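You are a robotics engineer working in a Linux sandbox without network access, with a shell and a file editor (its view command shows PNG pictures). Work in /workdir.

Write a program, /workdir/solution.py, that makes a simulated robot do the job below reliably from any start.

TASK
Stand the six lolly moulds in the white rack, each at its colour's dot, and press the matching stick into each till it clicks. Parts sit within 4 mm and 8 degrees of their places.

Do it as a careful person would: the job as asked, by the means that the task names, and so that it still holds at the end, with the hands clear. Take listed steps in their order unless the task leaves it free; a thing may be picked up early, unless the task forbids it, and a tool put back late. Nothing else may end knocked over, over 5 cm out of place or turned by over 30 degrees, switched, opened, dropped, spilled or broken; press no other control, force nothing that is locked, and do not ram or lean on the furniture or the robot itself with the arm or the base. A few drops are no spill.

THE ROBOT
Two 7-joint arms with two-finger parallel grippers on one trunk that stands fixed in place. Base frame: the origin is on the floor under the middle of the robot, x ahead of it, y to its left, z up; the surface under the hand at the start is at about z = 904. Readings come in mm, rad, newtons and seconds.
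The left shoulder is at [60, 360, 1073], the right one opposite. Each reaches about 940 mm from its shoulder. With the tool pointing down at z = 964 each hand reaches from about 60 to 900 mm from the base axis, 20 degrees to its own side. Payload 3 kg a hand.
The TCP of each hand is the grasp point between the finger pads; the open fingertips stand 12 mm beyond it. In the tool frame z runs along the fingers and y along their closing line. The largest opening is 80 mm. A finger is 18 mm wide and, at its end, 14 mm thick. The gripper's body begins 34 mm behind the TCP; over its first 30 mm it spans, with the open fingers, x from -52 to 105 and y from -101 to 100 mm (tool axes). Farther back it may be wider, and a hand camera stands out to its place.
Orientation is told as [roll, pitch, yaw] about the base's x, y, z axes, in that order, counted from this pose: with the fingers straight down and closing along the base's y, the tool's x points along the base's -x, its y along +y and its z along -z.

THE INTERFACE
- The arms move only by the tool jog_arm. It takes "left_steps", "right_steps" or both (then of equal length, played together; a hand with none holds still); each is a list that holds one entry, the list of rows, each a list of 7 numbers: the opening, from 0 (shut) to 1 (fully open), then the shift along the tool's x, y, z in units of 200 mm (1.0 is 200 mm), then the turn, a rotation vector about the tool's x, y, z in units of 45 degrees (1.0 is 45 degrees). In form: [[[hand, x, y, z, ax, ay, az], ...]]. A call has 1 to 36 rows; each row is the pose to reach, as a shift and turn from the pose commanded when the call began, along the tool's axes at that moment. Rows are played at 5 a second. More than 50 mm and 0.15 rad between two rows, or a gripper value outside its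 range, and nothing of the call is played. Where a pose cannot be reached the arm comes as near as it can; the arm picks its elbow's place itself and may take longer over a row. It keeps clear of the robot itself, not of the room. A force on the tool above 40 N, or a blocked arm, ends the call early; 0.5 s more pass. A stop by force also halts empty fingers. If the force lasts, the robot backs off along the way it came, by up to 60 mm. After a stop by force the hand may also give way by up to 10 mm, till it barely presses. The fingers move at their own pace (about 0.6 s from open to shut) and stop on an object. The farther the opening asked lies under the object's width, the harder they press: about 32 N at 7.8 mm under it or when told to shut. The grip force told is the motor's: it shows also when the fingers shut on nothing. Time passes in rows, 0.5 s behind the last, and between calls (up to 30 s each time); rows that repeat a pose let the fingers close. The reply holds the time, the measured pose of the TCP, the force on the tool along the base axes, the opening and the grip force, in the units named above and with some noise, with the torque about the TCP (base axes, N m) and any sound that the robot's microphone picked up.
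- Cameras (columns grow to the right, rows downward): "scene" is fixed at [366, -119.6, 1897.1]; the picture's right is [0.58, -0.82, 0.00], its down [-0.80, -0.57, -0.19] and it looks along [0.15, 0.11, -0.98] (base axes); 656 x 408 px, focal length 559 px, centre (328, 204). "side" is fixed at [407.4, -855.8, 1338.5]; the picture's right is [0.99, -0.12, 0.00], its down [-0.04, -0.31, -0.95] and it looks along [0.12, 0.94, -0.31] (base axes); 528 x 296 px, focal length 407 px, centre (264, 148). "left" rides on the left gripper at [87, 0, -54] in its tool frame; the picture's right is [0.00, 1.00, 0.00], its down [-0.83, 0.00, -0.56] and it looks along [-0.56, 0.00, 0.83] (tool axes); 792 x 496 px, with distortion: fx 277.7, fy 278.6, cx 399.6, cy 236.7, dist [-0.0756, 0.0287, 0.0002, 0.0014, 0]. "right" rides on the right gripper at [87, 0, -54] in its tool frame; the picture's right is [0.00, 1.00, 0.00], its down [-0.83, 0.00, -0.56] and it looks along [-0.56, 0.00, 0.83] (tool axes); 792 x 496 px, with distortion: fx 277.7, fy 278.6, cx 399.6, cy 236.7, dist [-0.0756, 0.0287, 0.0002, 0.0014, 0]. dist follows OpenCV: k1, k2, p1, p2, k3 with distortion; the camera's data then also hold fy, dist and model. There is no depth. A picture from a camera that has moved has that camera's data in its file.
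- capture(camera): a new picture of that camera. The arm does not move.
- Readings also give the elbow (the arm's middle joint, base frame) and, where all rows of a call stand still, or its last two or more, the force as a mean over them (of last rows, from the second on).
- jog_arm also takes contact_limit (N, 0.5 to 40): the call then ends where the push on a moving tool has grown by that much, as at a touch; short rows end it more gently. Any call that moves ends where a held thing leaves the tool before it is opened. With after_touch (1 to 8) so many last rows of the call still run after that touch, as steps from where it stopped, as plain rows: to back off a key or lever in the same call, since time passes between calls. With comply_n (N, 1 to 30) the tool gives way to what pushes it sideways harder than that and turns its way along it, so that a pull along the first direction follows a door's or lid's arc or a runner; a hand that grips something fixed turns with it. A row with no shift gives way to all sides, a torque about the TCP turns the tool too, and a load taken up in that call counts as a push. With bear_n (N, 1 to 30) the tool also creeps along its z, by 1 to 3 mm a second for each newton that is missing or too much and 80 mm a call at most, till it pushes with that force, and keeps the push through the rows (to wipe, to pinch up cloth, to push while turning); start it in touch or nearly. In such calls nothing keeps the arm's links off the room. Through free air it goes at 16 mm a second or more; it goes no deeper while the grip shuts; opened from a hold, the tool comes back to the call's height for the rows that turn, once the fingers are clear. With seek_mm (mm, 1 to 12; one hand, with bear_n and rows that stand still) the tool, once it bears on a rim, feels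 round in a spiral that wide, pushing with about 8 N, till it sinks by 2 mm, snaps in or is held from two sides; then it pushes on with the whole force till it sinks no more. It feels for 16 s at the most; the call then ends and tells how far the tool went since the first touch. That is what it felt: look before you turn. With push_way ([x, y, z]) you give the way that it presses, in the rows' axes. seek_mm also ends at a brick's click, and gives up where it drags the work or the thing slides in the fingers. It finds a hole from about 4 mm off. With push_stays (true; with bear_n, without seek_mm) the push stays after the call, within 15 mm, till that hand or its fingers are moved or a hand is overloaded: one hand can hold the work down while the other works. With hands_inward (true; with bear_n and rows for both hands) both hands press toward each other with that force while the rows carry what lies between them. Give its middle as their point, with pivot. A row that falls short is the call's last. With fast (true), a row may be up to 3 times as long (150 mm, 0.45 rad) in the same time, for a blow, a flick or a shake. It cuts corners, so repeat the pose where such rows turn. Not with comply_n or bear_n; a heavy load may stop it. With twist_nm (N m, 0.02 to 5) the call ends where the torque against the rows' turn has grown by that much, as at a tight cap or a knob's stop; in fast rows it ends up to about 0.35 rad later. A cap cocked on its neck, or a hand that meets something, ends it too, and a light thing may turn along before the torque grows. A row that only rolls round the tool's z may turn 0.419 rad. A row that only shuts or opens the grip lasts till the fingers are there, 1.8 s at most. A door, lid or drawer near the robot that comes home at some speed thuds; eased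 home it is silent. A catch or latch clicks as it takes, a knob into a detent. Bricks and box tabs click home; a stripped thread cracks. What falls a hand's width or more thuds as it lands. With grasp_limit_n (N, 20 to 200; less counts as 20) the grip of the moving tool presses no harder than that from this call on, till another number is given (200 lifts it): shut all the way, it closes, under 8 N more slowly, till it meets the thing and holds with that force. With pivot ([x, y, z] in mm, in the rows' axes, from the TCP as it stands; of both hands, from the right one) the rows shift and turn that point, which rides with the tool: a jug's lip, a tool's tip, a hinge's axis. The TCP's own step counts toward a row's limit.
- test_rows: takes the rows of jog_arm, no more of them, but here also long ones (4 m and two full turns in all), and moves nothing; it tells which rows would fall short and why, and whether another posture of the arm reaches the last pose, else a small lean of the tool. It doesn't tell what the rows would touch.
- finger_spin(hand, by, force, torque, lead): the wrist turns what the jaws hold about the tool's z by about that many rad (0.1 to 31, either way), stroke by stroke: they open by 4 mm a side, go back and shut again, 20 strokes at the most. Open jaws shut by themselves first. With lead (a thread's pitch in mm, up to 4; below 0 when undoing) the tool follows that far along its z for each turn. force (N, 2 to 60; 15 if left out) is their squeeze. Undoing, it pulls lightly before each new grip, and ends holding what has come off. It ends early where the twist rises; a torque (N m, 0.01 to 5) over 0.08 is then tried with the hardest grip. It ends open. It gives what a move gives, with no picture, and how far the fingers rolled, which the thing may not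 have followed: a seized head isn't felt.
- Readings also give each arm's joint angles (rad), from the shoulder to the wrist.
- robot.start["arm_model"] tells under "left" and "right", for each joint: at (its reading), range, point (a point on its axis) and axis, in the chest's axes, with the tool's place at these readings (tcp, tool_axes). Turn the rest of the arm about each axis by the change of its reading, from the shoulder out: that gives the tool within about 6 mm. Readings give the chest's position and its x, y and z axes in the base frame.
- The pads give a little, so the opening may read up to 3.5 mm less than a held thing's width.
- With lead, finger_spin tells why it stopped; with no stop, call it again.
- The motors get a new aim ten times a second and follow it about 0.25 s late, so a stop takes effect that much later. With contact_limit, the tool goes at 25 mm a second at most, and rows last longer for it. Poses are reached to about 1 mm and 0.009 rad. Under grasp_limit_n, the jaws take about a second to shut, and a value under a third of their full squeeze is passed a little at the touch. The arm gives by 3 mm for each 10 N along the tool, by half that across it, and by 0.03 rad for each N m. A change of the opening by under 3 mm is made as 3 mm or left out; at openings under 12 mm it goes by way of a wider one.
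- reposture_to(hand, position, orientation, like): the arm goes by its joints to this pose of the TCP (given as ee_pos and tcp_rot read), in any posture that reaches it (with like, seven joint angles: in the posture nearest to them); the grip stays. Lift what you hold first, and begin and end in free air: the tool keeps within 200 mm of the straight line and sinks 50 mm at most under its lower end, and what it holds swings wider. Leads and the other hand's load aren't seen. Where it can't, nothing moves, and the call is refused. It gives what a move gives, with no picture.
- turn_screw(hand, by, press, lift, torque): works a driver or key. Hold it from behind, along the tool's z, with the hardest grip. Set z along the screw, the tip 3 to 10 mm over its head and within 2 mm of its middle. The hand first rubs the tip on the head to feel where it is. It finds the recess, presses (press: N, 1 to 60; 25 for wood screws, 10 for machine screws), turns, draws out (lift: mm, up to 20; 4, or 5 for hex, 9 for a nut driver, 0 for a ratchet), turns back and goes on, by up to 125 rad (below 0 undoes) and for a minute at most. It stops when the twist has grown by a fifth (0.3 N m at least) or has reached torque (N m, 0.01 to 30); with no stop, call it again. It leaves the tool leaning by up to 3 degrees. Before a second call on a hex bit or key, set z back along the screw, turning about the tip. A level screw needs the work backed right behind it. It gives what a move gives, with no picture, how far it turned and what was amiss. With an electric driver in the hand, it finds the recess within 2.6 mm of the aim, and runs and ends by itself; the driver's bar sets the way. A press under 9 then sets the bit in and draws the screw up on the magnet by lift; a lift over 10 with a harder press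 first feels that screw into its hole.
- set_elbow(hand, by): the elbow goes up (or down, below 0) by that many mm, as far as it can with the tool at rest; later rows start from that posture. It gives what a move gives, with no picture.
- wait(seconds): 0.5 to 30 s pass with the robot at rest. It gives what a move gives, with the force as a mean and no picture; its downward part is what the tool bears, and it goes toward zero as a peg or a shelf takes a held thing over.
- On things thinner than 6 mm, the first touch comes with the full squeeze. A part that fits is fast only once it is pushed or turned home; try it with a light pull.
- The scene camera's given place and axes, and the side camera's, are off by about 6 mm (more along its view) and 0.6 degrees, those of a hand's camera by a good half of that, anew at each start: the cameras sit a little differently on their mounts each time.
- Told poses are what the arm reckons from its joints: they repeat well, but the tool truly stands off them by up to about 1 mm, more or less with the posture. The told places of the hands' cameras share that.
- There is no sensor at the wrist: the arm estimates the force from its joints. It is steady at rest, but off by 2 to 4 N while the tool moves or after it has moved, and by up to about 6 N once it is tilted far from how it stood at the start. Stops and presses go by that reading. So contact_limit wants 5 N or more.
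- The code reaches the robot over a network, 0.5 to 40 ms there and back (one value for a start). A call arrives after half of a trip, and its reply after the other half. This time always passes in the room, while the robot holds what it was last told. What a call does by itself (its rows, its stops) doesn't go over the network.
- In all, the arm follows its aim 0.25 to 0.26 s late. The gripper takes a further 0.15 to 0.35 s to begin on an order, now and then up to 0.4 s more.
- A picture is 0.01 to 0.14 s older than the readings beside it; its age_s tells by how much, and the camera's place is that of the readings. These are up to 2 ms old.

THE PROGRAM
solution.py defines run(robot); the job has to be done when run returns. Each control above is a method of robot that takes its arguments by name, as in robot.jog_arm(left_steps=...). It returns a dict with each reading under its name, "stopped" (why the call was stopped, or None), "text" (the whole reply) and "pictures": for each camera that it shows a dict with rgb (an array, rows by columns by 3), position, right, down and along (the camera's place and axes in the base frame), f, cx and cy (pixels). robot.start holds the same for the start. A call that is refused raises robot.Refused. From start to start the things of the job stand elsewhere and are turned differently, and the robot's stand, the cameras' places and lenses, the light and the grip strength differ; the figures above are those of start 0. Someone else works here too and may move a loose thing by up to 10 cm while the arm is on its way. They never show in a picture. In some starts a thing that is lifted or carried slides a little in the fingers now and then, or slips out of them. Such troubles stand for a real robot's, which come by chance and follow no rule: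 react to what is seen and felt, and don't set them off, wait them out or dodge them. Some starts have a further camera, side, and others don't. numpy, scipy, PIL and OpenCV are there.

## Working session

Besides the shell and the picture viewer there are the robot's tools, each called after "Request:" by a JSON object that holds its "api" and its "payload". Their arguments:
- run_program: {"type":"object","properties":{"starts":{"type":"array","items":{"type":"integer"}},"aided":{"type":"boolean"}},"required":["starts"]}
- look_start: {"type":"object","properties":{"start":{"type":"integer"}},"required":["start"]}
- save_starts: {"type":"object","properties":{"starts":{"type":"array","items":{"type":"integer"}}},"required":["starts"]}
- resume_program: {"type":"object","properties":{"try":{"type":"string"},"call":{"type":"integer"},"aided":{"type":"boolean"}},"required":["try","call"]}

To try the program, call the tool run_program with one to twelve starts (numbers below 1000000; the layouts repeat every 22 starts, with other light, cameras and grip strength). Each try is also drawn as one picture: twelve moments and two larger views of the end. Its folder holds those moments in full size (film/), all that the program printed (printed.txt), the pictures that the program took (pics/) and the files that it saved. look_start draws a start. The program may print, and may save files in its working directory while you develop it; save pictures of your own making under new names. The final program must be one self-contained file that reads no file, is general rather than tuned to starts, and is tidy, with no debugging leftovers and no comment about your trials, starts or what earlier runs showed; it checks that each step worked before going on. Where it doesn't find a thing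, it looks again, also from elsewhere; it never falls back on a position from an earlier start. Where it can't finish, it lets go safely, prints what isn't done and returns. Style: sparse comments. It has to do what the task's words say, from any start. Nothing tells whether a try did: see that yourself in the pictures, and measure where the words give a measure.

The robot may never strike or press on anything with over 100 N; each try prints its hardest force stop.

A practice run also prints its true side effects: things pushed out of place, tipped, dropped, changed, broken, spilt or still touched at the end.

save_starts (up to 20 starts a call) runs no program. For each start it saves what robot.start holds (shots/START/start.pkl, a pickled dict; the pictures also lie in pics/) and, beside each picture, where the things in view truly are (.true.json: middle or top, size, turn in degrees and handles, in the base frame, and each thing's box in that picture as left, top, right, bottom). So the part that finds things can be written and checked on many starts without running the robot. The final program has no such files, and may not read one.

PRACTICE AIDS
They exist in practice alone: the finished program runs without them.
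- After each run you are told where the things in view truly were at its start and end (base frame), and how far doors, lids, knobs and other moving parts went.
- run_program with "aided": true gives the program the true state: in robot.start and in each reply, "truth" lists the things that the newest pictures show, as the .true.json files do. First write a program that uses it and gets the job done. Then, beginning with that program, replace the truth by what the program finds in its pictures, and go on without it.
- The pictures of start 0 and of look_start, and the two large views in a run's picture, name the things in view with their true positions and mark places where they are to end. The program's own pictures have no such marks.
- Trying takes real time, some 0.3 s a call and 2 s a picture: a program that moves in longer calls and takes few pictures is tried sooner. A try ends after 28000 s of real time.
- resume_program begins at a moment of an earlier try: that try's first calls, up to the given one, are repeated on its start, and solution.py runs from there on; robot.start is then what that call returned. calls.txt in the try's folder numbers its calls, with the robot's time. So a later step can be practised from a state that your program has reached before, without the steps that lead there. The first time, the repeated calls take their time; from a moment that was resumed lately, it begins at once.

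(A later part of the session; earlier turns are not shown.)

```bash
cd /workdir && cat src/a_core.py src/b_shapes.py
```

```text
"""Stand six lolly moulds in their rack and press the matching stick into each."""
import collections
import contextlib
import copy
import functools
import itertools

import cv2
import numpy as np
from scipy import ndimage
from scipy.optimize import linear_sum_assignment
from scipy.spatial.transform import Rotation

HANDS = ('left', 'right')
COLOURS = ('red', 'orange', 'yellow', 'green', 'blue', 'purple')
EX, EY, EZ = np.eye(3)
TOOL_DOWN = np.diag([-1.0, 1.0, -1.0])
HALF_TURN = np.diag([-1.0, -1.0, 1.0, 1.0])


# ---------------------------------------------------------------- poses (4 x 4, mm)

def norm(v):
    return np.linalg.norm(v, axis=-1)


def unit(v):
    v = np.asarray(v, float)
    return v / np.maximum(norm(v), 1e-9)[..., None]


def turn(rotvec):
    rotvec = np.asarray(rotvec, float)
    return Rotation.from_rotvec(rotvec.reshape(-1, 3)).as_matrix().reshape(rotvec.shape[:-1] + (3, 3))


def rotvec(R):
    return Rotation.from_matrix(R.reshape(-1, 3, 3)).as_rotvec().reshape(R.shape[:-2] + (3,))


def pose(p=(0, 0, 0), R=np.eye(3)):
    p, R = np.asarray(p, float), np.asarray(R, float)
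    T = np.zeros(np.broadcast_shapes(p.shape[:-1], R.shape[:-2]) + (4, 4))
    T[..., :3, :3], T[..., :3, 3], T[..., 3, 3] = R, p, 1
    return T


def inv(T):
    R = np.swapaxes(T[..., :3, :3], -1, -2)
    return pose(-(R @ T[..., :3, 3:])[..., 0], R)


def apply(T, points):
    return np.asarray(points, float) @ np.swapaxes(T[..., :3, :3], -1, -2) + (
        T[..., None, :3, 3] if np.ndim(points) > 1 else T[..., :3, 3])


def shifted(T, offset):
    return pose(T[..., :3, 3] + offset, T[..., :3, :3])


def raised(T, height):
    return shifted(T, np.multiply.outer(height, EZ))


def small(x):
    return pose(x[..., :3], turn(x[..., 3:]))


def apart(A, B):
    """Distance (mm) and angle (rad) between poses."""
    D = inv(A) @ B
    return norm(D[..., :3, 3]), norm(rotvec(D[..., :3, :3]))


def blend(A, B, s):
    """Poses at the fractions s of the straight way from A to B."""
    s = np.asarray(s, float)[..., None]
    w = rotvec(B[..., :3, :3] @ np.swapaxes(A[..., :3, :3], -1, -2))
    return pose(A[..., :3, 3] * (1 - s) + B[..., :3, 3] * s, turn(w * s) @ A[..., :3, :3])


def frame(z, x):
    """Axes with the given z and with x as near as possible to the given one."""
    z = unit(z)
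    y = unit(np.cross(z, x))
    return np.stack([np.cross(y, z), y, np.broadcast_to(z, y.shape)], -1)


def about(axis, degrees):
    return turn(np.radians(degrees)[..., None] * np.asarray(axis, float))


def grid(*axes):
    return np.stack(np.meshgrid(*axes, indexing='ij'), -1)


# ---------------------------------------------------------------- shapes

class Solids:
    """Boxes with rounded edges; their poses may have leading axes for many cases at once."""

    def __init__(self, T, half, radius):
        self.T, self.half, self.radius = T, half, radius

    def __add__(self, other):
        cases = np.broadcast_shapes(self.T.shape[:-3], other.T.shape[:-3])
        return Solids(np.concatenate([np.broadcast_to(s.T, cases + s.T.shape[-3:]) for s in (self, other)], -3),
                      np.vstack([self.half, other.half]), np.r_[self.radius, other.radius])

    def at(self, T):
        return Solids(T[..., None, :, :] @ self.T, self.half, self.radius)

    def grown(self, margin):
        return Solids(self.T, self.half, self.radius + margin)

    def bounds(self):
        reach = (np.abs(self.T[..., :3, :3]) * self.half[:, None]).sum(-1) + self.radius[:, None]
        return self.T[..., :3, 3] - reach, self.T[..., :3, 3] + reach

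    def clearance(self, fixed, limit):
        """For each case a lower bound of the gap to the fixed solids, up to `limit`."""
        cases = self.T.shape[:-3]
        T = self.T.reshape((-1,) + self.T.shape[-3:])
        low, high = (b.reshape(-1, len(self.half), 3) for b in self.bounds())
        result = np.full(len(T), float(limit))
        for k, (start, end) in enumerate(zip(*fixed.bounds())):
            near = True
            for axis in (2, 0, 1):
                near = near & (low[..., axis] < end[axis] + limit) & (high[..., axis] > start[axis] - limit)
            case, box = np.nonzero(near)
            if len(case):
                gaps = box_gaps(inv(fixed.T[k]) @ T[case, box], fixed.half[k], self.half[box])
                np.minimum.at(result, case, gaps - fixed.radius[k] - self.radius[box])
        return result.reshape(cases)

    def hide(self, eye, points):
        """Which points lie behind one of the solids, seen from the eye."""
        T, size = inv(self.T), self.half + 0.7 * self.radius[:, None]
        start, hidden = apply(T, eye).T, [np.zeros(0, bool)]
        for first in range(0, len(points), 1000):
            way = (points[first:first + 1000] - eye) @ T[:, :3, :3].transpose(1, 2, 0) + 1e-9
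            middle, spread = -start[:, None] / way, size.T[:, None] / np.abs(way)
            enter, leave = (middle - spread).max(0), (middle + spread).min(0)
            hidden.append(((enter < leave) & (enter < 1) & (leave > 0)).any(1))
        return np.concatenate(hidden)

    def distance(self, points):
        out = np.abs(apply(inv(self.T), points)) - self.half[:, None]
        return (norm(np.maximum(out, 0)) + np.minimum(out.max(-1), 0) - self.radius[:, None]).min(0)


def boxes(*rows):
    """Solids from rows of x0, x1, y0, y1, z0, z1 and, if rounded, the radius."""
    rows = np.array([(*row, 0)[:7] for row in rows], float).reshape(-1, 7)
    low, high, radius = rows[:, 0:6:2], rows[:, 1:6:2], rows[:, 6]
    return Solids(pose((low + high) / 2), np.maximum((high - low) / 2 - radius[:, None], 0), radius)


def box_gaps(T, a, b):
    """Separation of boxes b, at the poses T, from the box a at the origin."""
    R, t = T[:, :3, :3], T[:, :3, 3]
    A = np.abs(R)
    faces = np.stack([np.abs(t) - a - (A * b[:, None]).sum(2),
                      np.abs((t[:, :, None] * R).sum(1)) - b - a @ A])
    gap = np.where(faces.max(-1) > 0, norm(np.maximum(faces, 0)), faces.max(-1)).max(0)
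    i, j = [1, 2, 0], [2, 0, 1]
    edges = (np.abs(t[:, j, None] * R[:, i] - t[:, i, None] * R[:, j])
             - a[i, None] * A[:, j] - a[j, None] * A[:, i]
             - b[:, None, i] * A[:, :, j] - b[:, None, j] * A[:, :, i])
    edges = np.where(A < 0.999, edges / np.sqrt(np.maximum(1 - A * A, 1e-6)), -np.inf)
    return np.maximum(gap, edges.max((1, 2)))


def prism(z0, z1, lower, upper, radius):
    """Corners of an upright piece whose ends are rounded rectangles of these sizes."""
    angles = np.radians(np.arange(4)[:, None] * 90 + np.linspace(0.01, 89.99, 4)).ravel()
    ring = np.c_[np.cos(angles), np.sin(angles)]
    return np.vstack([np.c_[np.sign(ring) * (np.array(size) / 2 - radius) + ring * radius, np.full(16, z)]
                      for z, size in ((z0, lower), (z1, upper))])


def yawed(x, y, degrees):
    return pose((x, y, 0), about(EZ, degrees))


# The rack's frame: origin under its middle, y along the row of slots, x away from the dots.
PITCH, RACK_TOP, DOT_X, SEAT = 54.0, 52.0, -23.0, 7.0
SLOT_Y = (np.arange(6) - 2.5) * PITCH
RACK = boxes((-36, 36, -168, 168, 0, 12), (-34, 22, -168, 168, 0, RACK_TOP))
PLATE = [prism(RACK_TOP - 3, RACK_TOP, (56, 57), (56, 57), 0) + (-6, y, 0) for y in np.linspace(-139.5, 139.5, 6)]
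DOTS = [prism(RACK_TOP, RACK_TOP + 0.1, (15, 15), (15, 15), 7.5) + (DOT_X, y, 0) for y in SLOT_Y]

# The kitchen's frame: origin on the counter under the middle of the board, axes as the rack's.
COUNTER_HEIGHT, BOARD_THICKNESS = 904.0, 10.0
RACK_ON_BOARD = pose((4, 0, BOARD_THICKNESS))
SURFACES = (boxes((-380, 400, -1200, 1200, -60, 0), (-140, 140, -185, 185, 0, BOARD_THICKNESS),
                  (-130, -102, -160, 160, 0, 14))
            + boxes((-110, 110, -85, 85, 0, 18)).at(yawed(-40, -335, -6)))
HOLDERS = boxes((-133, -99, -168, 168, 10, 64), (95, 131, -168, 168, 10, 30))
NEIGHBOURS = boxes(
    (-91, 177, 241, 409, -50, 198, 40),                                         # toaster
    (-120, -88, 303, 349, 141, 167, 5), (-103, -88, 282, 309, 23, 50, 4),       # its lever and knob
    (-75, 115, 460, 685, -40, 220, 40),                                         # kettle
    (85, 205, -460, -338, -50, 160, 42), (137, 153, -345, -288, 28, 137, 7),    # jug and handle
    (-150, -40, -560, -450, -30, 100, 30),                                      # mug
    (231, 293, -27, 35, 0, 80, 25),                                             # timer
    (186, 328, -234, -92, -10, 134, 70),                                        # teapot
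    (210, 246, -110, -32, 40, 146, 14), (255, 300, -290, -220, 25, 128, 12),    # its spout and handle
    (244, 330, -410, -290, 0, 210),                                             # packet
    (305, 400, -1200, 1200, 0, 900),                                            # wall
    (21, 400, -22, 1200, 522, 1200),                                            # cupboard
    (159, 400, -1200, -71, 500, 530), (235, 400, -400, -100, 330, 500))         # shelf

# In the tool's frame; a finger's y counts from its pad.
FINGER = boxes((-9, 9, 0, 15, -8, 12), (-10, 10, 0, 21, -19, -6), (-10.5, 10.5, 0, 27, -34, -17))
PAD = prism(-5.4, 8.6, (18, 8), (18, 8), 0) + (0.8, 4.8, 0)
HAND = boxes((-21, 21, -102, 102, -108, -33, 6))
PALM = HAND + boxes((-52, -20, -17, 17, -80, -43, 2), (72, 108, -14, 14, -81, -46, 3), (20, 86, -6, 6, -100, -66),
                    (-45, 45, -45, 45, -215, -105, 28), (-30, 30, -92, 92, -162, -113, 18),
                    (-12, 12, -108, 108, -132, -100, 10))


def fingers(gap):
    side = np.multiply.outer(np.asarray(gap, float) / 2, EY)
    return FINGER.at(pose(side)) + FINGER.at(pose(-side, about(EZ, 180)))


def gripper(gap):
    return fingers(gap) + PALM


SPARE = 12.0
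Holds = collections.namedtuple('Holds', 'poses widths margins costs')


def twins(poses):
    """Tool poses in a part's frame, and the same for the part turned by half a turn."""
    return np.stack([poses, HALF_TURN @ poses])


class Shape:
    """A kind of part. Its z runs from the closed end or the blade to the mouth or the handle; x is the wide way."""

    def __init__(self, name, height, pieces, solids, rests, slabs):
        self.name, self.height, self.pieces, self.solids = name, height, pieces, solids
        self.corners = np.vstack(pieces)
        self.rests = np.array([about(axis, -tilt) for axis, tilt in rests])
        points = np.random.default_rng(0).uniform((-34, -26, -58), (34, 26, 58), (6000, 3))
        distance = solids.distance(points)
        self.core, self.shell = points[distance < 0][:70], points[(distance > 5) & (distance < 10)][:90]
        self.holds = Holds(*map(np.concatenate, zip(*(self.holds_on(*slab) for slab in slabs))))

    def holds_on(self, slab, closing, points, margin, cost):
        """The holds at these points that pinch the slab and keep `margin` off the rest of the part."""
        ways = about(closing, np.arange(0, 360, 15)) @ np.roll(closing, 1)
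        poses = pose(grid(*points).reshape(-1, 1, 3), frame(ways, np.cross(closing, ways))).reshape(-1, 4, 4)
        pad = apply(poses, grid(np.linspace(-8, 8, 17), [0], np.linspace(-5, 11, 17)).reshape(-1, 3))
        covered = (slab.distance(pad.reshape(-1, 3)) < 0).reshape(len(poses), -1).mean(1)
        width = 2 * abs(slab.half[0] @ closing)
        free = gripper(width + 2 * margin).at(poses).clearance(self.solids, 9) > margin - 0.2
        good = np.flatnonzero(free & (covered > 0.15))
        return poses[good], np.full(len(good), width), np.full(len(good), margin), cost + 2 * (1 - covered[good]) ** 2

    def ups(self, T):
        """The directions that would be straight up if the part at T were at rest on something level."""
        return np.vstack([self.rests[:, 2], self.rests[:, 2] * (-1, -1, 1)]) @ T[:3, :3].T

    def lying(self, rests, step):
        return (about(EZ, np.arange(0, 360, step))[:, None] @ self.rests[rests]).reshape(-1, 3, 3)


MOUTH = prism(39.6, 39.7, (35.1, 19.1), (35.1, 19.1), 1.5)
TUBE, TUBE_LEVELS = boxes((-19.5, 19.5, -11.5, 11.5, -40, 40)), (30, 21, 5, -12, -28)
MOULD = Shape(
    'mould', SEAT + 40,
    [np.vstack([prism(-39.8, -38.6, (30.4, 14.6), (32.9, 17.1), 3), prism(-38.6, 39.7, (32.9, 17.1), (38.7, 22.7), 3)])],
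    boxes((-17.5, 17.5, -9.5, 9.5, -40, -13, 2), (-18.5, 18.5, -10.5, 10.5, -17, 17, 2),
          (-19.5, 19.5, -11.5, 11.5, 13, 40, 2)),
    rests=((EX, 88), (EX, 0), (EY, 88), (EX, 180)),
    slabs=((TUBE, EY, ([0], [0], TUBE_LEVELS), 3, 0), (TUBE, EY, ([-12, 12], [0], TUBE_LEVELS), 3, 0.5),
           (TUBE, EX, ([0], [-8.5, 0, 8.5], TUBE_LEVELS), 3, 0.3)))

HANDLE, CAP = boxes((-9, 9, -6, 6, 7, 45)), boxes((-22, 22, -14, 14, 3.4, 7.3))
BLADE, PLUG = boxes((-5.3, 5.3, -1.5, 1.5, -47, -3)), boxes((-15.2, 15.2, -7.8, 7.8, -3.8, 4, 1))
HANDLE_END = [(40 + 7 * np.sin(a), 4 + 14 * np.cos(a)) for a in np.radians([0, 30, 60, 90])]
CAP_BORDER = ([-12, 0, 12], [20.5, 21.5], [5.35]), ([28], [-6, 0, 6], [5.35]), ([-24.5, 24.5], [14, 18], [5.35])
STICK = Shape(
    'stick', SEAT + 77,
    [prism(-46.8, -3, (10.6, 3), (10.6, 3), 1), prism(-3.8, 4, (30.4, 15.6), (30.4, 15.6), 2),
     prism(3.5, 7.3, (43.8, 27.8), (43.8, 27.8), 5),
     np.vstack([prism(6, z, (18, 12), (width, 12), 2) for z, width in HANDLE_END])],
    BLADE + PLUG + CAP + boxes((-9, 9, -6, 6, 4, 47, 3)),
    rests=((EX, 102), (EX, 0), (EY, 111)),
    slabs=((HANDLE, EY, ([0], [0], [23, 28, 36]), 3, 0), (HANDLE, EY, ([-5, 5], [0], [23, 28]), 3, 0.3),
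           (HANDLE, EX, ([0], [-7, -4, 0, 4, 7], [22, 27, 34]), 3, 0.3),
           (BLADE, EX, ([0], [-3, 3], [-22, -36]), 3, 1), (BLADE, EY, ([0], [0], [-22, -38]), 3, 0.8),
           *((CAP, closing, points, 0.5, 1.5) for closing in (EZ, -EZ) for points in CAP_BORDER)))
```

```bash
cd /workdir && cat src/c_view.py
```

```text
# ---------------------------------------------------------------- pictures

CAMERA_MOUNT = pose((86.6, 0, -54.1), frame((-0.5615, 0, 0.8275), EY))
MOUNT_SPREAD = np.array([2.3, 2.3, 4, 0.004, 0.004, 0.004])
# Where each colour lies in hue (degrees) and saturation (percent); gloss pales a colour and shade deepens it.
TINT_AREAS = (((-14, 34), (6, 34), (12, 75), (7, 120), (-14, 120)),
              ((9, 35), (22, 35), (25, 50), (29.5, 68), (33, 120), (8, 120), (13, 75)),
              ((44, 30), (68, 30), (68, 120), (33, 120), (39, 68), (41.5, 50)),
              ((85, 34), (145, 34), (145, 120), (85, 120)),
              ((196, 32), (236, 32), (236, 120), (196, 120)),
              ((247, 26), (309, 26), (309, 120), (247, 120)))
TINT_TABLES = [cv2.GaussianBlur(cv2.fillPoly(np.zeros((121, 720), np.float32),
                                             [np.int32((np.array(area) + (30, 0)) * (2, 1))], 1), (0, 0), 2.5, None, 4)
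               for area in TINT_AREAS]


class Mount:
    """What has been measured of a camera: its offset from the told place, and its white."""

    def __init__(self):
        self.offset, self.white = np.eye(4), np.ones(3)


class View:
    """A picture with its camera, and the parts of the robot that may hide things in it."""

    def __init__(self, name, picture, mount, robot, gap=0.0):
        self.name, self.rgb, self.mount, self.gap = name, np.asarray(picture['rgb']), mount, gap
        self.told = pose(picture['position'], frame(picture['along'], picture['right']))
        self.focal = np.array([picture['f'], picture.get('fy', picture['f'])])
        self.centre = np.array([picture['cx'], picture['cy']])
        self.dist = np.asarray(picture.get('dist', np.zeros(5)), float)
        self.size = np.array(self.rgb.shape[1::-1])
        self.tool = self.told @ inv(CAMERA_MOUNT)
        self.robot = robot + (fingers(gap) + HAND).at(self.tool) if name in HANDS else robot

    @property
    def pose(self):
        return self.told @ self.mount.offset

    def local(self, points):
        T = self.pose
        return (np.asarray(points, float) - T[:3, 3]) @ T[:3, :3]

    def project(self, points):
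        local = self.local(points)
        depth = np.maximum(local[..., 2], 1e-3)
        x, y = local[..., 0] / depth, local[..., 1] / depth
        k1, k2, p1, p2, k3 = self.dist
        r = np.minimum(x * x + y * y, 5.0)
        g = 1 + r * (k1 + r * (k2 + r * k3))
        return np.stack([x * g + 2 * p1 * x * y + p2 * (r + 2 * x * x),
                         y * g + 2 * p2 * x * y + p1 * (r + 2 * y * y)], -1) * self.focal + self.centre

    def inside(self, pixels, border=0):
        return ((pixels >= border) & (pixels <= self.size - 1 - border)).all(-1)

    def shows(self, points, solids):
        return self.inside(self.project(points), 4) & ~(self.robot + solids).hide(self.pose[:3, 3], points)

    def hsv(self, rgb=None):
        rgb = cv2.GaussianBlur(self.rgb.astype(np.float32), (0, 0), 0.7) if rgb is None else rgb
        return np.moveaxis(cv2.cvtColor((rgb / self.mount.white).astype(np.float32), cv2.COLOR_RGB2HSV), -1, 0)

    def shades(self):
        return np.log(cv2.GaussianBlur(self.rgb.astype(np.float32), (0, 0), 0.8) + 14)

    def darkness(self):
        return 1.5 * (6 - self.shades.max(-1))

    def tints(self):
        """For each of the six colours, how surely each pixel has it."""
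        hue, saturation, value = self.hsv()
        column, line, lit = (hue + 30) % 360 * 2, saturation * 100, np.clip((value - 6) / 16, 0, 1)
        return [cv2.remap(table, column, line, cv2.INTER_LINEAR) * lit for table in TINT_TABLES]


def sample(image, pixels):
    flat = np.asarray(pixels, np.float32).reshape(-1, 2)
    padded = np.pad(flat, ((0, -len(flat) % 512), (0, 0))).reshape(-1, 512, 2)
    values = cv2.remap(image, padded, None, cv2.INTER_LINEAR)
    return values.reshape((-1,) + image.shape[2:])[:len(flat)].reshape(pixels.shape[:-1] + image.shape[2:])


def outline(view, pieces, T, spacing=5.0):
    """Points on the silhouette of a thing made of convex pieces, and its outward normals in the picture."""
    hulls = []
    for piece in pieces:
        corners = apply(T, piece)
        local = view.local(corners)
        if local[:, 2].min() > 15:
            flat = (local[:, :2] / local[:, 2:] * view.focal).astype(np.float32)
            order = cv2.convexHull(flat, returnPoints=False)[:, 0]
            order = np.r_[order, order[0]]
            sides = np.diff(flat[order], axis=0)
            hulls.append((corners[order], flat[order], unit(sides[:, ::-1] * (1, -1)), norm(sides)))
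    points, normals = [np.zeros((0, 3))], [np.zeros((0, 2))]
    for k, (corners, flat, outward, lengths) in enumerate(hulls):
        along = np.r_[0, np.cumsum(lengths)]
        marks = np.arange(spacing / 2, along[-1], max(spacing, along[-1] / 150))
        side = np.searchsorted(along, marks) - 1
        share = ((marks - along[side]) / lengths[side])[:, None]
        beside = flat[side] + share * (flat[side + 1] - flat[side]) + 2 * outward[side]
        free = np.ones(len(side), bool)
        for _, other, other_outward, _ in hulls[:k] + hulls[k + 1:]:
            free &= (beside @ other_outward.T > (other[:-1] * other_outward).sum(1)).any(1)
        points.append((corners[side] + share * (corners[side + 1] - corners[side]))[free])
        normals.append(outward[side][free])
    return np.vstack(points), np.vstack(normals)


def find_edges(view, pixels, normals, belongs, reach, run):
    """How far out (px) along each normal the thing ends, and how clearly.

    The map `belongs` fails where a face is glossy, so smooth stretches up to `run` px long count as the thing's too.
    """
    def line(image, steps):
        return sample(image, pixels[:, None] + steps[..., None] * normals[:, None]).astype(np.float32)

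    span = int(np.ceil(reach))
    steps = np.arange(-span - 3 - int(run), span + 4)
    shades, own = line(view.shades, steps), line(belongs, steps)
    rough = np.cumsum(3 * np.maximum(norm(np.diff(shades, axis=1, prepend=shades[:, :1])) - 0.04, 0) + 0.01, 1)
    joined = np.exp(np.maximum.accumulate(np.log(own + 1e-6) + rough, 1) - rough)
    last = lambda values, shift: values[:, len(steps) - 2 * span - 4 + shift:len(steps) - 3 + shift]
    jump = norm(last(shades, 2) - last(shades, -2) + last(shades, 1) - last(shades, -1)) / 2
    fall = (np.clip((jump - 0.06) / 0.16, 0, 1) * jump / (ndimage.maximum_filter1d(jump, 5) + 1e-6)
            * (np.maximum(last(joined, -2), last(joined, -3)) - (last(own, 2) + last(own, 3)) / 2))
    best = (fall * (1 - 0.5 * np.abs(np.arange(-span, span + 1)) / reach)).argmax(1)
    colours = line(view.rgb, best[:, None] - span + np.arange(-2.75, 3, 0.5))
    change = colours[:, :2].mean(1) - colours[:, -2:].mean(1)
    share = ((colours - colours[:, -2:].mean(1)[:, None]) @ change[..., None])[..., 0] / (norm(change) ** 2 + 1)[:, None]
    offsets = best - span - 3 + np.clip((share - 0.15) / 0.7, 0, 1).sum(1) / 2
    clear = np.clip(fall[np.arange(len(best)), best] * 2.5 - 0.4, 0, 1)
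    return offsets, clear * view.inside(pixels + offsets[:, None] * normals, 3)


class Edges:
    """The edges found in a picture near the expected outline of a thing."""

    def __init__(self, view, points, normals, belongs, reach, run=0):
        self.view, self.points = view, points
        pixels, scale = view.project(points), view.focal[0] / np.median(norm(view.local(points)))
        self.offsets, self.weights = find_edges(view, pixels, normals, belongs, max(3, reach * scale), run * scale)
        self.slopes = ((view.project(points[:, None] + 0.01 * np.eye(3)) - pixels[:, None]) * normals[:, None]).sum(-1) * 100

    def by_motion(self, T):
        """How the outline shifts when the thing makes a small motion with the frame T."""
        slopes = self.slopes @ T[:3, :3]
        return np.c_[slopes, np.cross(apply(inv(T), self.points), slopes)]


def robust_step(rows, offsets, weights, x, spread, scale):
    """The step that explains most offsets, for unknowns now at x and expected within `spread` of zero."""
    step = np.zeros(len(x))
    for width in (4, 2, 1, 1):
        w = weights / (1 + ((offsets - rows @ step) / (scale * width)) ** 2) ** 2 / (2 * scale) ** 2
        step = np.linalg.solve(rows.T @ (rows * w[:, None]) + np.diag(spread ** -2.0),
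                               rows.T @ (w * offsets) - x / spread ** 2)
    return step


Fit = collections.namedtuple('Fit', 'T agreement seen')


def refine(edges_at, T, spread, axes, reaches):
    """The pose near T that suits the edges best, the share of the outline that they confirm, and its length."""
    x, best = np.zeros(6), Fit(T, 0.0, 0)
    for reach in reaches:
        found = edges_at(best.T, reach)
        if not found:
            return Fit(T, 0.0, 0)
        rows = np.vstack([e.by_motion(axes @ pose(x[:3])) for e in found])
        offsets, weights = np.concatenate([e.offsets for e in found]), np.concatenate([e.weights for e in found])
        step = robust_step(rows, offsets, weights, x, np.array(spread, float), 0.6 + reach / 4)
        x += step
        confirmed = weights * np.exp(-((offsets - rows @ step) / 1.6) ** 2)
        best = Fit(axes @ small(x) @ inv(axes) @ T, confirmed.sum() / (len(weights) + 8), len(weights))
    return best


# ---------------------------------------------------------------- the rack

def dot_candidates(view, height):
    """Round coloured spots on white in the plane at this height."""
    step = 1.5
    points = grid(np.arange(250, 1000, step), np.arange(-600, 600, step), [height])[:, :, 0]
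    flat = sample(view.rgb, view.project(points)).astype(np.float32)
    white = np.log(flat.min(-1) + 12)
    tint = np.log(flat.max(-1) + 12) - white
    radius = norm(grid(*[np.arange(-8, 9) * step] * 2))
    disc, ring = (radius < 5.5), (radius > 8.5) & (radius < 10.6)
    mean = lambda image, k: cv2.filter2D(image, -1, (k / k.sum()).astype(np.float32))
    spread = np.sqrt(np.maximum(mean(white ** 2, ring) - mean(white, ring) ** 2, 0))
    score = np.minimum(mean(tint, disc) - mean(tint, ring), mean(white, ring) - mean(white, disc)) - spread
    score[mean(tint, ring) > 0.55] = 0
    peaks = (score == ndimage.maximum_filter(score, 9)) & (score > 0.12)
    order = np.argsort(-score[peaks])[:40]
    return points[peaks][order]


def find_rack(views):
    """Rough pose of the rack's foot, from the row of dots in any of the pictures."""
    best, best_score = None, 0
    for view in views:
        spots = dot_candidates(view, COUNTER_HEIGHT + BOARD_THICKNESS + RACK_TOP)
        for a, b in itertools.combinations(spots, 2):
            if abs(norm(b - a) - PITCH) > 5:
                continue
            for first in range(5):
                row = a + np.outer(np.arange(6) - first, b - a)
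                gaps = norm(row[:, None] - spots)
                seen = gaps.min(1) < 7
                score = seen.sum() - gaps.min(1)[seen].mean() / 10 + 0.5 * (view.name in HANDS)
                if seen.all() and score > best_score:
                    best, best_score = (view, spots[gaps.argmin(1)]), score
    if best is None:
        return None
    view, row = best
    across = unit(np.cross(row[-1] - row[0], EZ))
    bars = (row[1:] + row[:-1]) / 2
    sides = [sample(view.rgb, view.project(bars + s * 28 * across)).min(-1).mean() for s in (1, -1)]
    across *= 1 if sides[0] > sides[1] else -1
    return pose(row.mean(0) - DOT_X * across - RACK_TOP * EZ, frame(EZ, across))


def rack_edges(view, rack, solids, reach):
    _, saturation, value = view.hsv()
    found = []
    for pieces, belongs in ((DOTS, np.minimum(saturation * 2.5, 1)),
                            (PLATE, np.clip(1 - saturation * 3, 0, 1) * np.minimum(value / 110, 1))):
        points, normals = outline(view, pieces, rack, 3 if pieces is DOTS else 8)
        shown = view.shows(points, solids)
        if shown.any():
            found.append(Edges(view, points[shown], normals[shown], belongs, reach))
    return found


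def pad_edges(view, reach):
    pieces = [PAD * (1, side, 1) + side * view.gap / 2 * EY for side in (1, -1)]
    points, normals = outline(view, pieces, view.tool, 4)
    outer = np.abs(apply(inv(view.tool), points)[:, 1]) > view.gap / 2 + 4
    return Edges(view, points[outer], normals[outer], view.darkness, reach)


def calibrate(views, rack, solids):
    """Fit the rack's pose together with the cameras' offsets on their mounts."""
    mounts = list({view.name: view.mount for view in views}.items())
    spread = np.r_[30, 30, 1, 0.001, 0.001, 0.1,
                   np.concatenate([MOUNT_SPREAD * (1 if name in HANDS else 2) for name, _ in mounts])]
    x = np.zeros(len(spread))
    for reach in (12, 12, 8, 5, 3, 2, 1, 1):
        rows, found = [], []
        for view in views:
            column = 6 + 6 * [name for name, _ in mounts].index(view.name)
            on_rack = rack_edges(view, rack @ small(x[:6]), solids, reach)
            for edges in on_rack + ([pad_edges(view, reach)] if view.name in HANDS else []):
                block = np.zeros((len(edges.points), len(x)))
                block[:, :6] = edges.by_motion(rack) * (edges in on_rack)
                block[:, column:column + 6] = -edges.by_motion(view.pose)
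                rows.append(block)
                found.append(edges)
        x += robust_step(np.vstack(rows), np.concatenate([e.offsets for e in found]),
                         np.concatenate([e.weights for e in found]), x, spread, 0.4 + reach / 4)
        for (_, mount), offset in zip(mounts, x[6:].reshape(-1, 6)):
            mount.offset = small(offset)
    return rack @ small(x[:6])


def balance_white(views, rack, solids):
    points = apply(rack, grid([-28, -20], SLOT_Y[1:] - PITCH / 2, [RACK_TOP + 0.5]).reshape(-1, 3))
    for mount in {view.mount for view in views}:
        whites = np.vstack([sample(view.rgb, view.project(points))[view.shows(points, solids)]
                            for view in views if view.mount is mount])
        if len(whites):
            mount.white = np.median(whites, 0) / np.median(whites, 0).mean()


def read_dots(views, rack, solids):
    """For each colour the slot whose dot has it."""
    dots, votes = apply(rack, grid([DOT_X], SLOT_Y, [RACK_TOP + 0.5]).reshape(-1, 3)), np.zeros((6, 6))
    for view in views:
        votes += np.stack([sample(tint, view.project(dots)) for tint in view.tints]) * view.shows(dots, solids)
    colours, slots = linear_sum_assignment(-votes)
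    return slots if (votes[colours, slots] > 0.5).sum() >= 5 else None
```

```bash
cd /workdir && cat src/d_arm.py src/e_motion.py src/f_plan.py
```

```text
# ---------------------------------------------------------------- arms

def to_swing(T):
    """A tool pose as position, lean (a level rotation vector) and yaw."""
    q = Rotation.from_matrix(T[..., :3, :3].reshape(-1, 3, 3) @ TOOL_DOWN).as_quat(canonical=True)
    yaw = 2 * np.arctan2(q[:, 2], q[:, 3])
    lean = (Rotation.from_quat(q) * Rotation.from_rotvec(-yaw[:, None] * EZ)).as_rotvec()
    return np.concatenate([T[..., :3, 3], np.c_[lean[:, :2], yaw].reshape(T.shape[:-2] + (3,))], -1)


def from_swing(s):
    return pose(s[..., :3], turn(s[..., 3:] * (1, 1, 0)) @ turn(s[..., 3:] * EZ) @ TOOL_DOWN)


def limb(a, b, radius, side, width=0):
    half = np.array([width / 2, 0, norm(b - a) / 2])
    return Solids(pose((a + b + side * width) / 2, frame(b - a, side))[None], half[None], np.array([radius]))


class Arm:
    """An arm's kinematics; `track` moves the joints as little as possible, as the robot does."""

    def __init__(self, model, chest):
        self.at = np.array(model['at'])
        self.low, self.high = np.array(model['range']).T
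        self.points = p = apply(chest, model['point'])
        self.axes = a = unit(model['axis']) @ chest[:3, :3].T
        self.tool = chest @ pose(model['tcp'], frame(model['tool_axes'][2], model['tool_axes'][0]))
        self.twists = np.zeros((7, 4, 4))
        self.twists[:, :3, :3], self.twists[:, :3, 3] = np.cross(np.eye(3), a[:, None]), np.cross(p, a)
        self.side = np.sign(p[0, 1])
        flange, forearm = apply(self.tool, (0, 0, -207)), a[4] * np.sign(a[4] @ (p[3] - p[4]))
        self.limbs = ((2, limb(p[1], p[3], 68.0, a[3])), (4, limb(p[3], p[4], 62.0, a[5])),
                      (4, limb(p[4] + 170 * forearm, p[4], 48.0, -self.side * a[5], 82)),
                      (5, limb(p[4], flange, 52.0, a[5])),
                      (5, limb(flange, apply(self.tool, (0, 0, -245)), 48.0, a[5])))
        self.home = pose((330, 430 * self.side, COUNTER_HEIGHT + 290), TOOL_DOWN)
        self.rest = np.array([0, 0, 0, 2, 0, 1.4, 0])
        self.rest = self.reach(self.home[None], self.rest)[0][0]

    def frames(self, q):
        angle = (q - self.at)[..., None, None]
        F = np.eye(4) + np.sin(angle) * self.twists + (1 - np.cos(angle)) * (self.twists @ self.twists)
        for j in range(1, 7):
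            F[..., j, :, :] = F[..., j - 1, :, :] @ F[..., j, :, :]
        return F

    def forward(self, q):
        return self.frames(q)[..., 6, :, :] @ self.tool

    def solids(self, q):
        F = self.frames(q)
        return sum((solid.at(F[..., j, :, :]) for j, solid in self.limbs), boxes())

    def step(self, q, goal):
        """The joints after one step toward the goal, and the error (mm) before it."""
        F = self.frames(q)
        T = F[..., 6, :, :] @ self.tool
        axes = (F[..., :3, :3] @ self.axes[..., None])[..., 0]
        points = (F[..., :3, :3] @ self.points[..., None])[..., 0] + F[..., :3, 3]
        J = np.concatenate([np.cross(axes, T[..., None, :3, 3] - points) / 300, axes], -1)
        error = np.concatenate([(goal[..., :3, 3] - T[..., :3, 3]) / 300,
                                np.cross(T[..., :3, :3], goal[..., :3, :3], axis=-2).sum(-1) / 2], -1)
        change = J @ np.linalg.solve(np.swapaxes(J, -1, -2) @ J + 1e-3 * np.eye(6), error[..., None])
        return q + np.clip(change[..., 0], -0.5, 0.5), 300 * norm(error)

    def track(self, q, poses):
        """Joints and their strain along ways of poses (way, step, 4, 4)."""
        q, joints, misses = np.broadcast_to(q, poses.shape[:-3] + (7,)), [], []
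        for k in range(poses.shape[-3]):
            for _ in range(3):
                q, miss = self.step(q, poses[..., k, :, :])
            joints.append(q)
            misses.append(miss)
        joints = np.stack(joints, -2)
        return joints, np.where(np.stack(misses, -1) < 3, self.strain(joints), np.inf)

    def strain(self, q):
        """Zero well inside the joints' ranges, infinite at their ends and with the arm stretched."""
        room = np.minimum(q - self.low, self.high - q) - 0.08
        room[..., 3] = np.minimum(room[..., 3], q[..., 3] - 0.62)
        return np.where(room.min(-1) > 0, (np.maximum(1 - room / 0.45, 0) ** 2).sum(-1), np.inf)

    def swing(self, T):
        """The swing of a pose, with the yaw that keeps the last joint in its range."""
        s = to_swing(T)
        out = s[..., :2] - self.points[0, :2]
        middle = np.arctan2(out[..., 1], out[..., 0]) - (
            self.low[6] + self.high[6]) / 2 * np.sign(self.axes[6] @ self.tool[:3, 2])
        s[..., 5] = middle + (s[..., 5] - middle + np.pi) % (2 * np.pi) - np.pi
        return s

    def reach(self, goals, q):
        """Joints and strain at each goal, going there directly from the posture q."""
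        start, end = self.swing(self.forward(q)), self.swing(goals)
        for s in np.linspace(0, 1, 8)[1:]:
            q = self.step(np.broadcast_to(q, (len(goals), 7)), from_swing(start + s * (end - start)))[0]
        q, strain = self.track(q, goals[:, None])
        return q[:, 0], strain[:, 0]
# ---------------------------------------------------------------- moving

class Trouble(Exception):
    """A step that did not work out."""


def effort(swings):
    """Rows needed between neighbouring swings at full speed."""
    steps = np.diff(swings, axis=-2)
    return np.maximum(norm(steps[..., :3]) / 44, norm(steps[..., 3:]) / 0.13)


def curve(controls, t):
    t = np.asarray(t)[:, None]
    return np.hstack([(1 - t) ** 3, 3 * t * (1 - t) ** 2, 3 * t * t * (1 - t), t ** 3]) @ controls


def paced(swings, speed):
    """Poses for the rows along a way, starting and ending gently."""
    along = np.r_[0, np.cumsum(effort(swings) / speed + 1e-9)]
    count = int(np.ceil(along[-1] + 1.3))
    steps = np.minimum(1, 0.36 * np.minimum(np.arange(count) + 1, count - np.arange(count)) + 0.02)
    marks = np.cumsum(steps) / steps.sum() * along[-1]
    return from_swing(np.column_stack([np.interp(marks, along, column) for column in swings.T]))


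def withdrawn(tool, height, slant=0.0):
    """The tool lifted by this height; with a slant it also backs off along its axis after the first 14 mm."""
    back = -tool[..., :3, 2] * (1, 1, 0) / np.maximum(-tool[..., 2, 2, None], 0.7)
    return shifted(raised(tool, height), slant * np.maximum(np.asarray(height) - 14, 0)[..., None] * back)


class Body:
    """The robot's arms and cameras."""

    def __init__(self, robot):
        self.robot, self.state = robot, robot.start
        self.mounts = {name: Mount() for name in HANDS + ('scene', 'side')}
        chest = pose(self.state['chest position'], frame(self.state['chest axes'][2], self.state['chest axes'][0]))
        self.arms = {hand: Arm(self.state['arm_model'][hand], chest) for hand in HANDS}
        self.opening = dict.fromkeys(HANDS, 80.0)
        self.aims = {hand: self.tool(hand) for hand in HANDS}
        self.random, self.clicked = np.random.default_rng(0), False

    def tool(self, hand):
        R = Rotation.from_euler('xyz', self.state[hand + '_tcp_rot']).as_matrix() @ TOOL_DOWN
        return pose(self.state[hand + '_ee_pos'], R)

    def joints(self, hand):
        return np.array(self.state[hand + '_joint angles'])

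    def gap(self, hand):
        return float(self.state[hand + '_finger_gap'])

    def solids(self, hand):
        return self.arms[hand].solids(self.joints(hand)) + gripper(self.gap(hand)).at(self.tool(hand))

    def view(self, camera, picture):
        robot = sum((self.solids(hand) for hand in HANDS if hand != camera), boxes())
        return View(camera, picture, self.mounts[camera], robot, self.gap(camera) if camera in HANDS else 0)

    def look(self, camera):
        view = self.view(camera, self.robot.capture(camera=camera)['pictures'][camera])
        if camera in HANDS:
            self.aims[camera] = view.tool
        return view

    def play(self, hand, poses, opening=None, **options):
        """Go through the poses; returns why the move stopped early, if it did."""
        if opening is not None:
            self.opening[hand] = float(np.clip(opening, 0, 80))
        for rows in np.array_split(poses, -(-len(poses) // 36)):
            steps = inv(self.aims[hand]) @ rows
            steps = np.c_[np.full(len(rows), self.opening[hand] / 80), steps[:, :3, 3] / 200,
                          rotvec(steps[:, :3, :3]) / (np.pi / 4)]
            try:
                self.state = self.robot.jog_arm(**{hand + '_steps': [steps.tolist()]}, **options)
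            except self.robot.Refused as refusal:
                raise Trouble('a move was refused: %s' % refusal)
            self.clicked |= any(sound in str(self.state.get('heard')) for sound in ('click', 'snap'))
            trace(self, hand, rows, options)  #D
            distance, angle = apart(self.tool(hand), rows[-1])
            followed = not self.state['stopped'] and distance < 12 and angle < 0.05
            self.aims[hand] = rows[-1] if followed else self.tool(hand)
            if self.state['stopped']:
                return self.state['stopped']
        return None

    def creep(self, hand, poses, force):
        """Go slowly from pose to pose, up to a touch of this force; gives the height left to go."""
        rows = []
        for A, B in zip([self.aims[hand], *poses], poses):
            distance, angle = apart(A, B)
            rows.extend(blend(A, B, np.linspace(0, 1, int(max(distance / 8, angle / 0.08)) + 2)[1:]))
        self.play(hand, np.array(rows), contact_limit=force)
        return (self.tool(hand) - poses[-1])[2, 3]

    def descend(self, hand, goal, force, slant=0.0, hop=0.0):
        """Hop up a little if asked, line up over the goal and sink to it."""
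        start = raised(self.aims[hand], hop)
        drop = start[2, 3] - goal[2, 3]
        way = withdrawn(goal, np.array([drop, 14, 0] if slant else [drop, 0]), slant)
        return self.creep(hand, [start, *way] if hop else way, force)

    def rise(self, hand, height, slant=0.0, speed=0.3):
        way = to_swing(withdrawn(self.aims[hand], np.linspace(0, height, 30), slant))
        self.follow(hand, way, speed)

    def grip(self, hand, opening):
        self.play(hand, self.aims[hand][None], opening)

    def straighten(self, hand, carried, world):
        """The elbow creeps round with every move; bring it back if the way there is free."""
        arm, q, T = self.arms[hand], self.joints(hand), self.aims[hand]
        (ideal,), (strain,) = arm.reach(T[None], arm.rest)
        if np.isfinite(strain) and np.abs(ideal - q).max() > 0.4:
            joints = np.linspace(q, ideal, 15)
            tools = arm.forward(joints)
            room = np.minimum(carried.at(tools).clearance(world, 30), arm.solids(joints).clearance(world, 30))
            sway = apart(tools[0], tools)[0].max()
            trace_posture(self, hand, ideal, room.min(), sway)  #D
            if room.min() > min(6 + sway / 2, 25) and sway < 70:
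                angles = Rotation.from_matrix(T[:3, :3] @ TOOL_DOWN).as_euler('xyz')
                with contextlib.suppress(self.robot.Refused):
                    self.state = self.robot.reposture_to(hand=hand, position=T[:3, 3].tolist(),
                                                         orientation=angles.tolist(), like=ideal.tolist())
                    trace(self, hand, T[None], self.joints(hand) - ideal)  #D
                    if self.state['stopped']:
                        raise Trouble(self.state['stopped'])

    def route(self, hand, q, goal, carried, world):
        """A free, smooth way from the posture q to the goal: its swings and the joints at its end."""
        arm = self.arms[hand]
        start, end = arm.swing(arm.forward(q)), arm.swing(goal)
        for count, spread in ((40, 1.0), (160, 1.8)):
            ends = np.tile(end, (count, 1))
            ends[count * 3 // 4:, 5] -= 2 * np.pi * np.sign(end[5] - start[5]) * (abs(end[5] - start[5]) > 1.5)
            controls = start + np.linspace(0, 1, 4)[:, None] * (ends - start)[:, None]
            inner, chance = controls[1:, 1:3], self.random.random((6, count - 1, 2))
            inner[..., :3] += (np.stack([start, end])[:, :3] - inner[..., :3]) * chance[0, ..., None]
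            inner[..., 3:] += (np.stack([start, end])[:, 3:] - inner[..., 3:]) * (chance[1, ..., None] * 2 - 1)
            inner[..., 0] -= 150 * spread * chance[2] ** 2
            inner[..., 1] += 50 * spread * (chance[3] - chance[4])
            inner[..., 2] += 110 * spread * (chance[5] - 0.1)
            length = effort(curve(controls, np.linspace(0, 1, 20))).sum(-1)
            swings = curve(controls, np.linspace(0, 1, int(np.clip(2 * length[0], 12, 60))))
            poses = from_swing(swings)
            joints, strain = arm.track(q, poses)
            strain[:, :2] = np.minimum(strain[:, :2], 2)
            cost = length + 4 * strain.max(1) + 4 * strain[:, -1]
            good = np.isfinite(cost)
            if good.any():
                room = np.minimum(carried.at(poses[good]).clearance(world, 30),
                                  arm.solids(joints[good]).clearance(world, 30))
                least = np.minimum(8, np.minimum(room[:, 0], np.maximum(room[:, -1], 3)) - 1)
                cost[good] += np.where(room.min(1) > least, 25 * ((1 - room / 30) ** 2).mean(1)
                                       + 25 * (1 - room.min(1) / 30), np.inf)
                best = cost.argmin()
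                if np.isfinite(cost[best]):
                    return curve(controls[best], np.linspace(0, 1, 80)), joints[best, -1]
        return None

    def follow(self, hand, way, speed, opening=None):
        poses = paced(way, speed)
        stopped = self.play(hand, poses, opening)
        distance, angle = apart(self.tool(hand), poses[-1])
        if stopped or distance > 8 or angle > 0.06:
            raise Trouble('the %s hand did not arrive: %s' % (hand, stopped))


# ---------------------------------------------------------------- planning

REGRASP = 3.0
Pick = collections.namedtuple('Pick', 'cost hand tool slant hold width opening')
Put = collections.namedtuple('Put', 'cost tool final')


def crowding(room, least, ample):
    return np.where(room < least, np.inf, (1 - room / ample) ** 2)


def clear_height(tool, slant, carried, world):
    """The least height above the tool pose at which the hand and its load are well clear."""
    heights = np.arange(35, 150, 6)
    return heights[np.argmax(carried.at(withdrawn(tool, heights, slant)).clearance(world, 18) - 0.06 * heights)]


class Planner:
    """Rates holds, and chains them by way of stops on the free counter where one hold won't do."""

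    def __init__(self, scene, arms, random):
        self.scene, self.arms, self.random, self.tables = scene, arms, random, {}

    def rate(self, part, tools, openings, extra=0.0, slant=0.0):
        """For each hand the cost of coming down to each of the tool poses."""
        surfaces, obstacles, cases = self.scene.surfaces(), self.scene.obstacles(part), tools.shape[:-2]
        tools, openings = tools.reshape(-1, 4, 4), np.broadcast_to(openings, cases).ravel()
        tilt = np.arccos(np.clip(-tools[:, 2, 2], -1, 1))
        costs = np.broadcast_to(extra, (2,) + cases).reshape(2, -1) + np.where(tilt < 1.4, tilt ** 2, np.inf)
        live = np.flatnonzero(np.isfinite(costs.min(0)))
        costs[:, live] += crowding(gripper(openings[live]).at(tools[live]).clearance(surfaces, 4), 0.5, 4)
        room = np.full(len(tools), 12.0)
        for height in (0, 14, 32, 55, 80):
            live = np.flatnonzero(np.isfinite(costs.min(0)) & (room >= 1.5))
            lifted = withdrawn(tools[live], height, slant)
            room[live] = np.minimum(room[live], gripper(openings[live]).at(lifted).clearance(obstacles, 12))
            if slant and height > 14:
                load = part.solids().at(lifted @ inv(tools[live]))
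                room[live] = np.minimum(room[live], load.clearance(obstacles, 8) + 4)
        costs += 8 * crowding(room, 1.5, 12)
        for row, arm in zip(costs, self.arms.values()):
            live, others = np.split(np.argsort(row), [min(np.isfinite(row).sum(), 1500)])
            row[others] = np.inf
            if len(live):
                way = withdrawn(tools[live, None], np.array([70, 14, 0]), slant)
                joints, strain = arm.track(arm.reach(way[:, 0], arm.rest)[0], way)
                free = arm.solids(joints[:, :2]).clearance(surfaces + obstacles, 25).min(1)
                row[live] += 2 * strain.max(1) + 3 * crowding(free, 3, 25)
        return costs.reshape((2,) + cases)

    def rate_holds(self, part, T):
        holds = part.shape.holds
        return self.rate(part, T @ twins(holds.poses), holds.widths + SPARE).min(1)

    def stops(self, part):
        """Poses on the free counter in which the part may be put down for a new hold."""
        poses, things = [], self.scene.obstacles(part)
        R = part.shape.lying([0, 1, 2] if part.shape is MOULD else [0, 2], 30)
        for side in (-1, 0, 1):
            spots = grid(np.arange(-300, -205, 15), side * 120 + np.arange(-60, 61, 20), [0]).reshape(-1, 3)
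            room = np.minimum(things.distance(apply(self.scene.kitchen, spots + 20 * EZ)), 125)
            spot = spots[np.argmax(room - 0.1 * norm(spots - (-260, side * 120, 0)))]
            lowest = (R[:, 2] @ part.shape.corners.T).min(1)
            poses.append(self.scene.kitchen @ pose(spot - np.outer(lowest, EZ), about(EZ, 10 * side) @ R))
        poses = np.vstack(poses)
        return poses[part.shape.solids.at(poses).clearance(things, 30) > 20]

    def onward(self, part):
        """The cost of finishing from each hold in each hand, the stops, and the cost of finishing from those."""
        if part not in self.tables:
            stops, holds = self.stops(part), part.shape.holds
            costs = np.array([self.rate_holds(part, T) for T in stops]).reshape(len(stops), 2, len(holds.costs))
            held = self.rate_holds(part, self.scene.goal(part)) + holds.costs
            for _ in range(3):
                values = REGRASP + (costs + held).min((1, 2))
                held = np.minimum(held, (costs + values[:, None, None]).min(0, initial=np.inf) + holds.costs)
            self.tables[part] = held, stops, values
        return self.tables[part]

    def options(self, part, held, skews):
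        """Picks with the fingers turned off the holds by the skews; as they close they turn the part."""
        holds, slant = part.shape.holds, float(part.T[2, 2] < 0.97)
        tools = twins(holds.poses) @ pose(R=turn(skews))
        skews = np.broadcast_to(np.abs(skews[..., ::2]), tools.shape[:3] + (2,))
        openings = np.minimum(holds.widths / np.cos(skews).prod(-1) + 18 * np.tan(skews).sum(-1) + SPARE, 80)
        costs = self.rate(part, part.T @ tools, openings, held[:, None, None] + 10 * norm(skews), slant)
        order = np.argsort(costs, None)[:min(np.isfinite(costs).sum(), 1000)]
        hand, *case = np.unravel_index(order, costs.shape)
        tools, openings, twin, k = tools[tuple(case)], openings[tuple(case)], case[1], case[2]
        free = gripper(openings).at(tools).clearance(part.shape.solids, 4) > holds.margins[k] - 0.5
        return [Pick(costs.flat[order[i]], HANDS[hand[i]], part.T @ tools[i], slant, twins(holds.poses[k[i]])[twin[i]],
                     holds.widths[k[i]], openings[i]) for i in np.flatnonzero(free)[:40]]

    def picks(self, part, effort):
        """Ways to take the part, best first; with more effort also by way of stops, and with skewed fingers."""
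        holds = part.shape.holds
        held = self.onward(part)[0] if effort else self.rate_holds(part, self.scene.goal(part)) + holds.costs
        picks = self.options(part, held, np.zeros((1, 1, 1, 3)))
        for _ in range(effort):
            if min((pick.cost for pick in picks), default=np.inf) < held.min() + 5:
                break
            skews = self.random.triangular(-1, 0, 1, (30, 2, len(holds.costs), 3)) * (0.6, 0.15, 0.85)
            picks += self.options(part, held, skews)
        return sorted(picks, key=lambda pick: pick.cost)

    def puts(self, part, hand, hold, width, to_goal):
        """Ways to put the held part down, best first."""
        def rated(T, values, final):
            tools = T[:, None] @ twins(hold)
            costs = self.rate(part, tools, width + SPARE, values[:, None])[HANDS.index(hand)]
            return [Put(costs[k], tools[k], final) for k in zip(*np.nonzero(np.isfinite(costs)))]

        puts = rated(self.scene.goal(part)[None], np.zeros(1), True) if to_goal else []
        if not any(put.cost < REGRASP + 1 for put in puts):
            _, stops, values = self.onward(part)
            puts += rated(stops, np.minimum(values, 50), False)
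        return sorted(puts, key=lambda put: put.cost)
```

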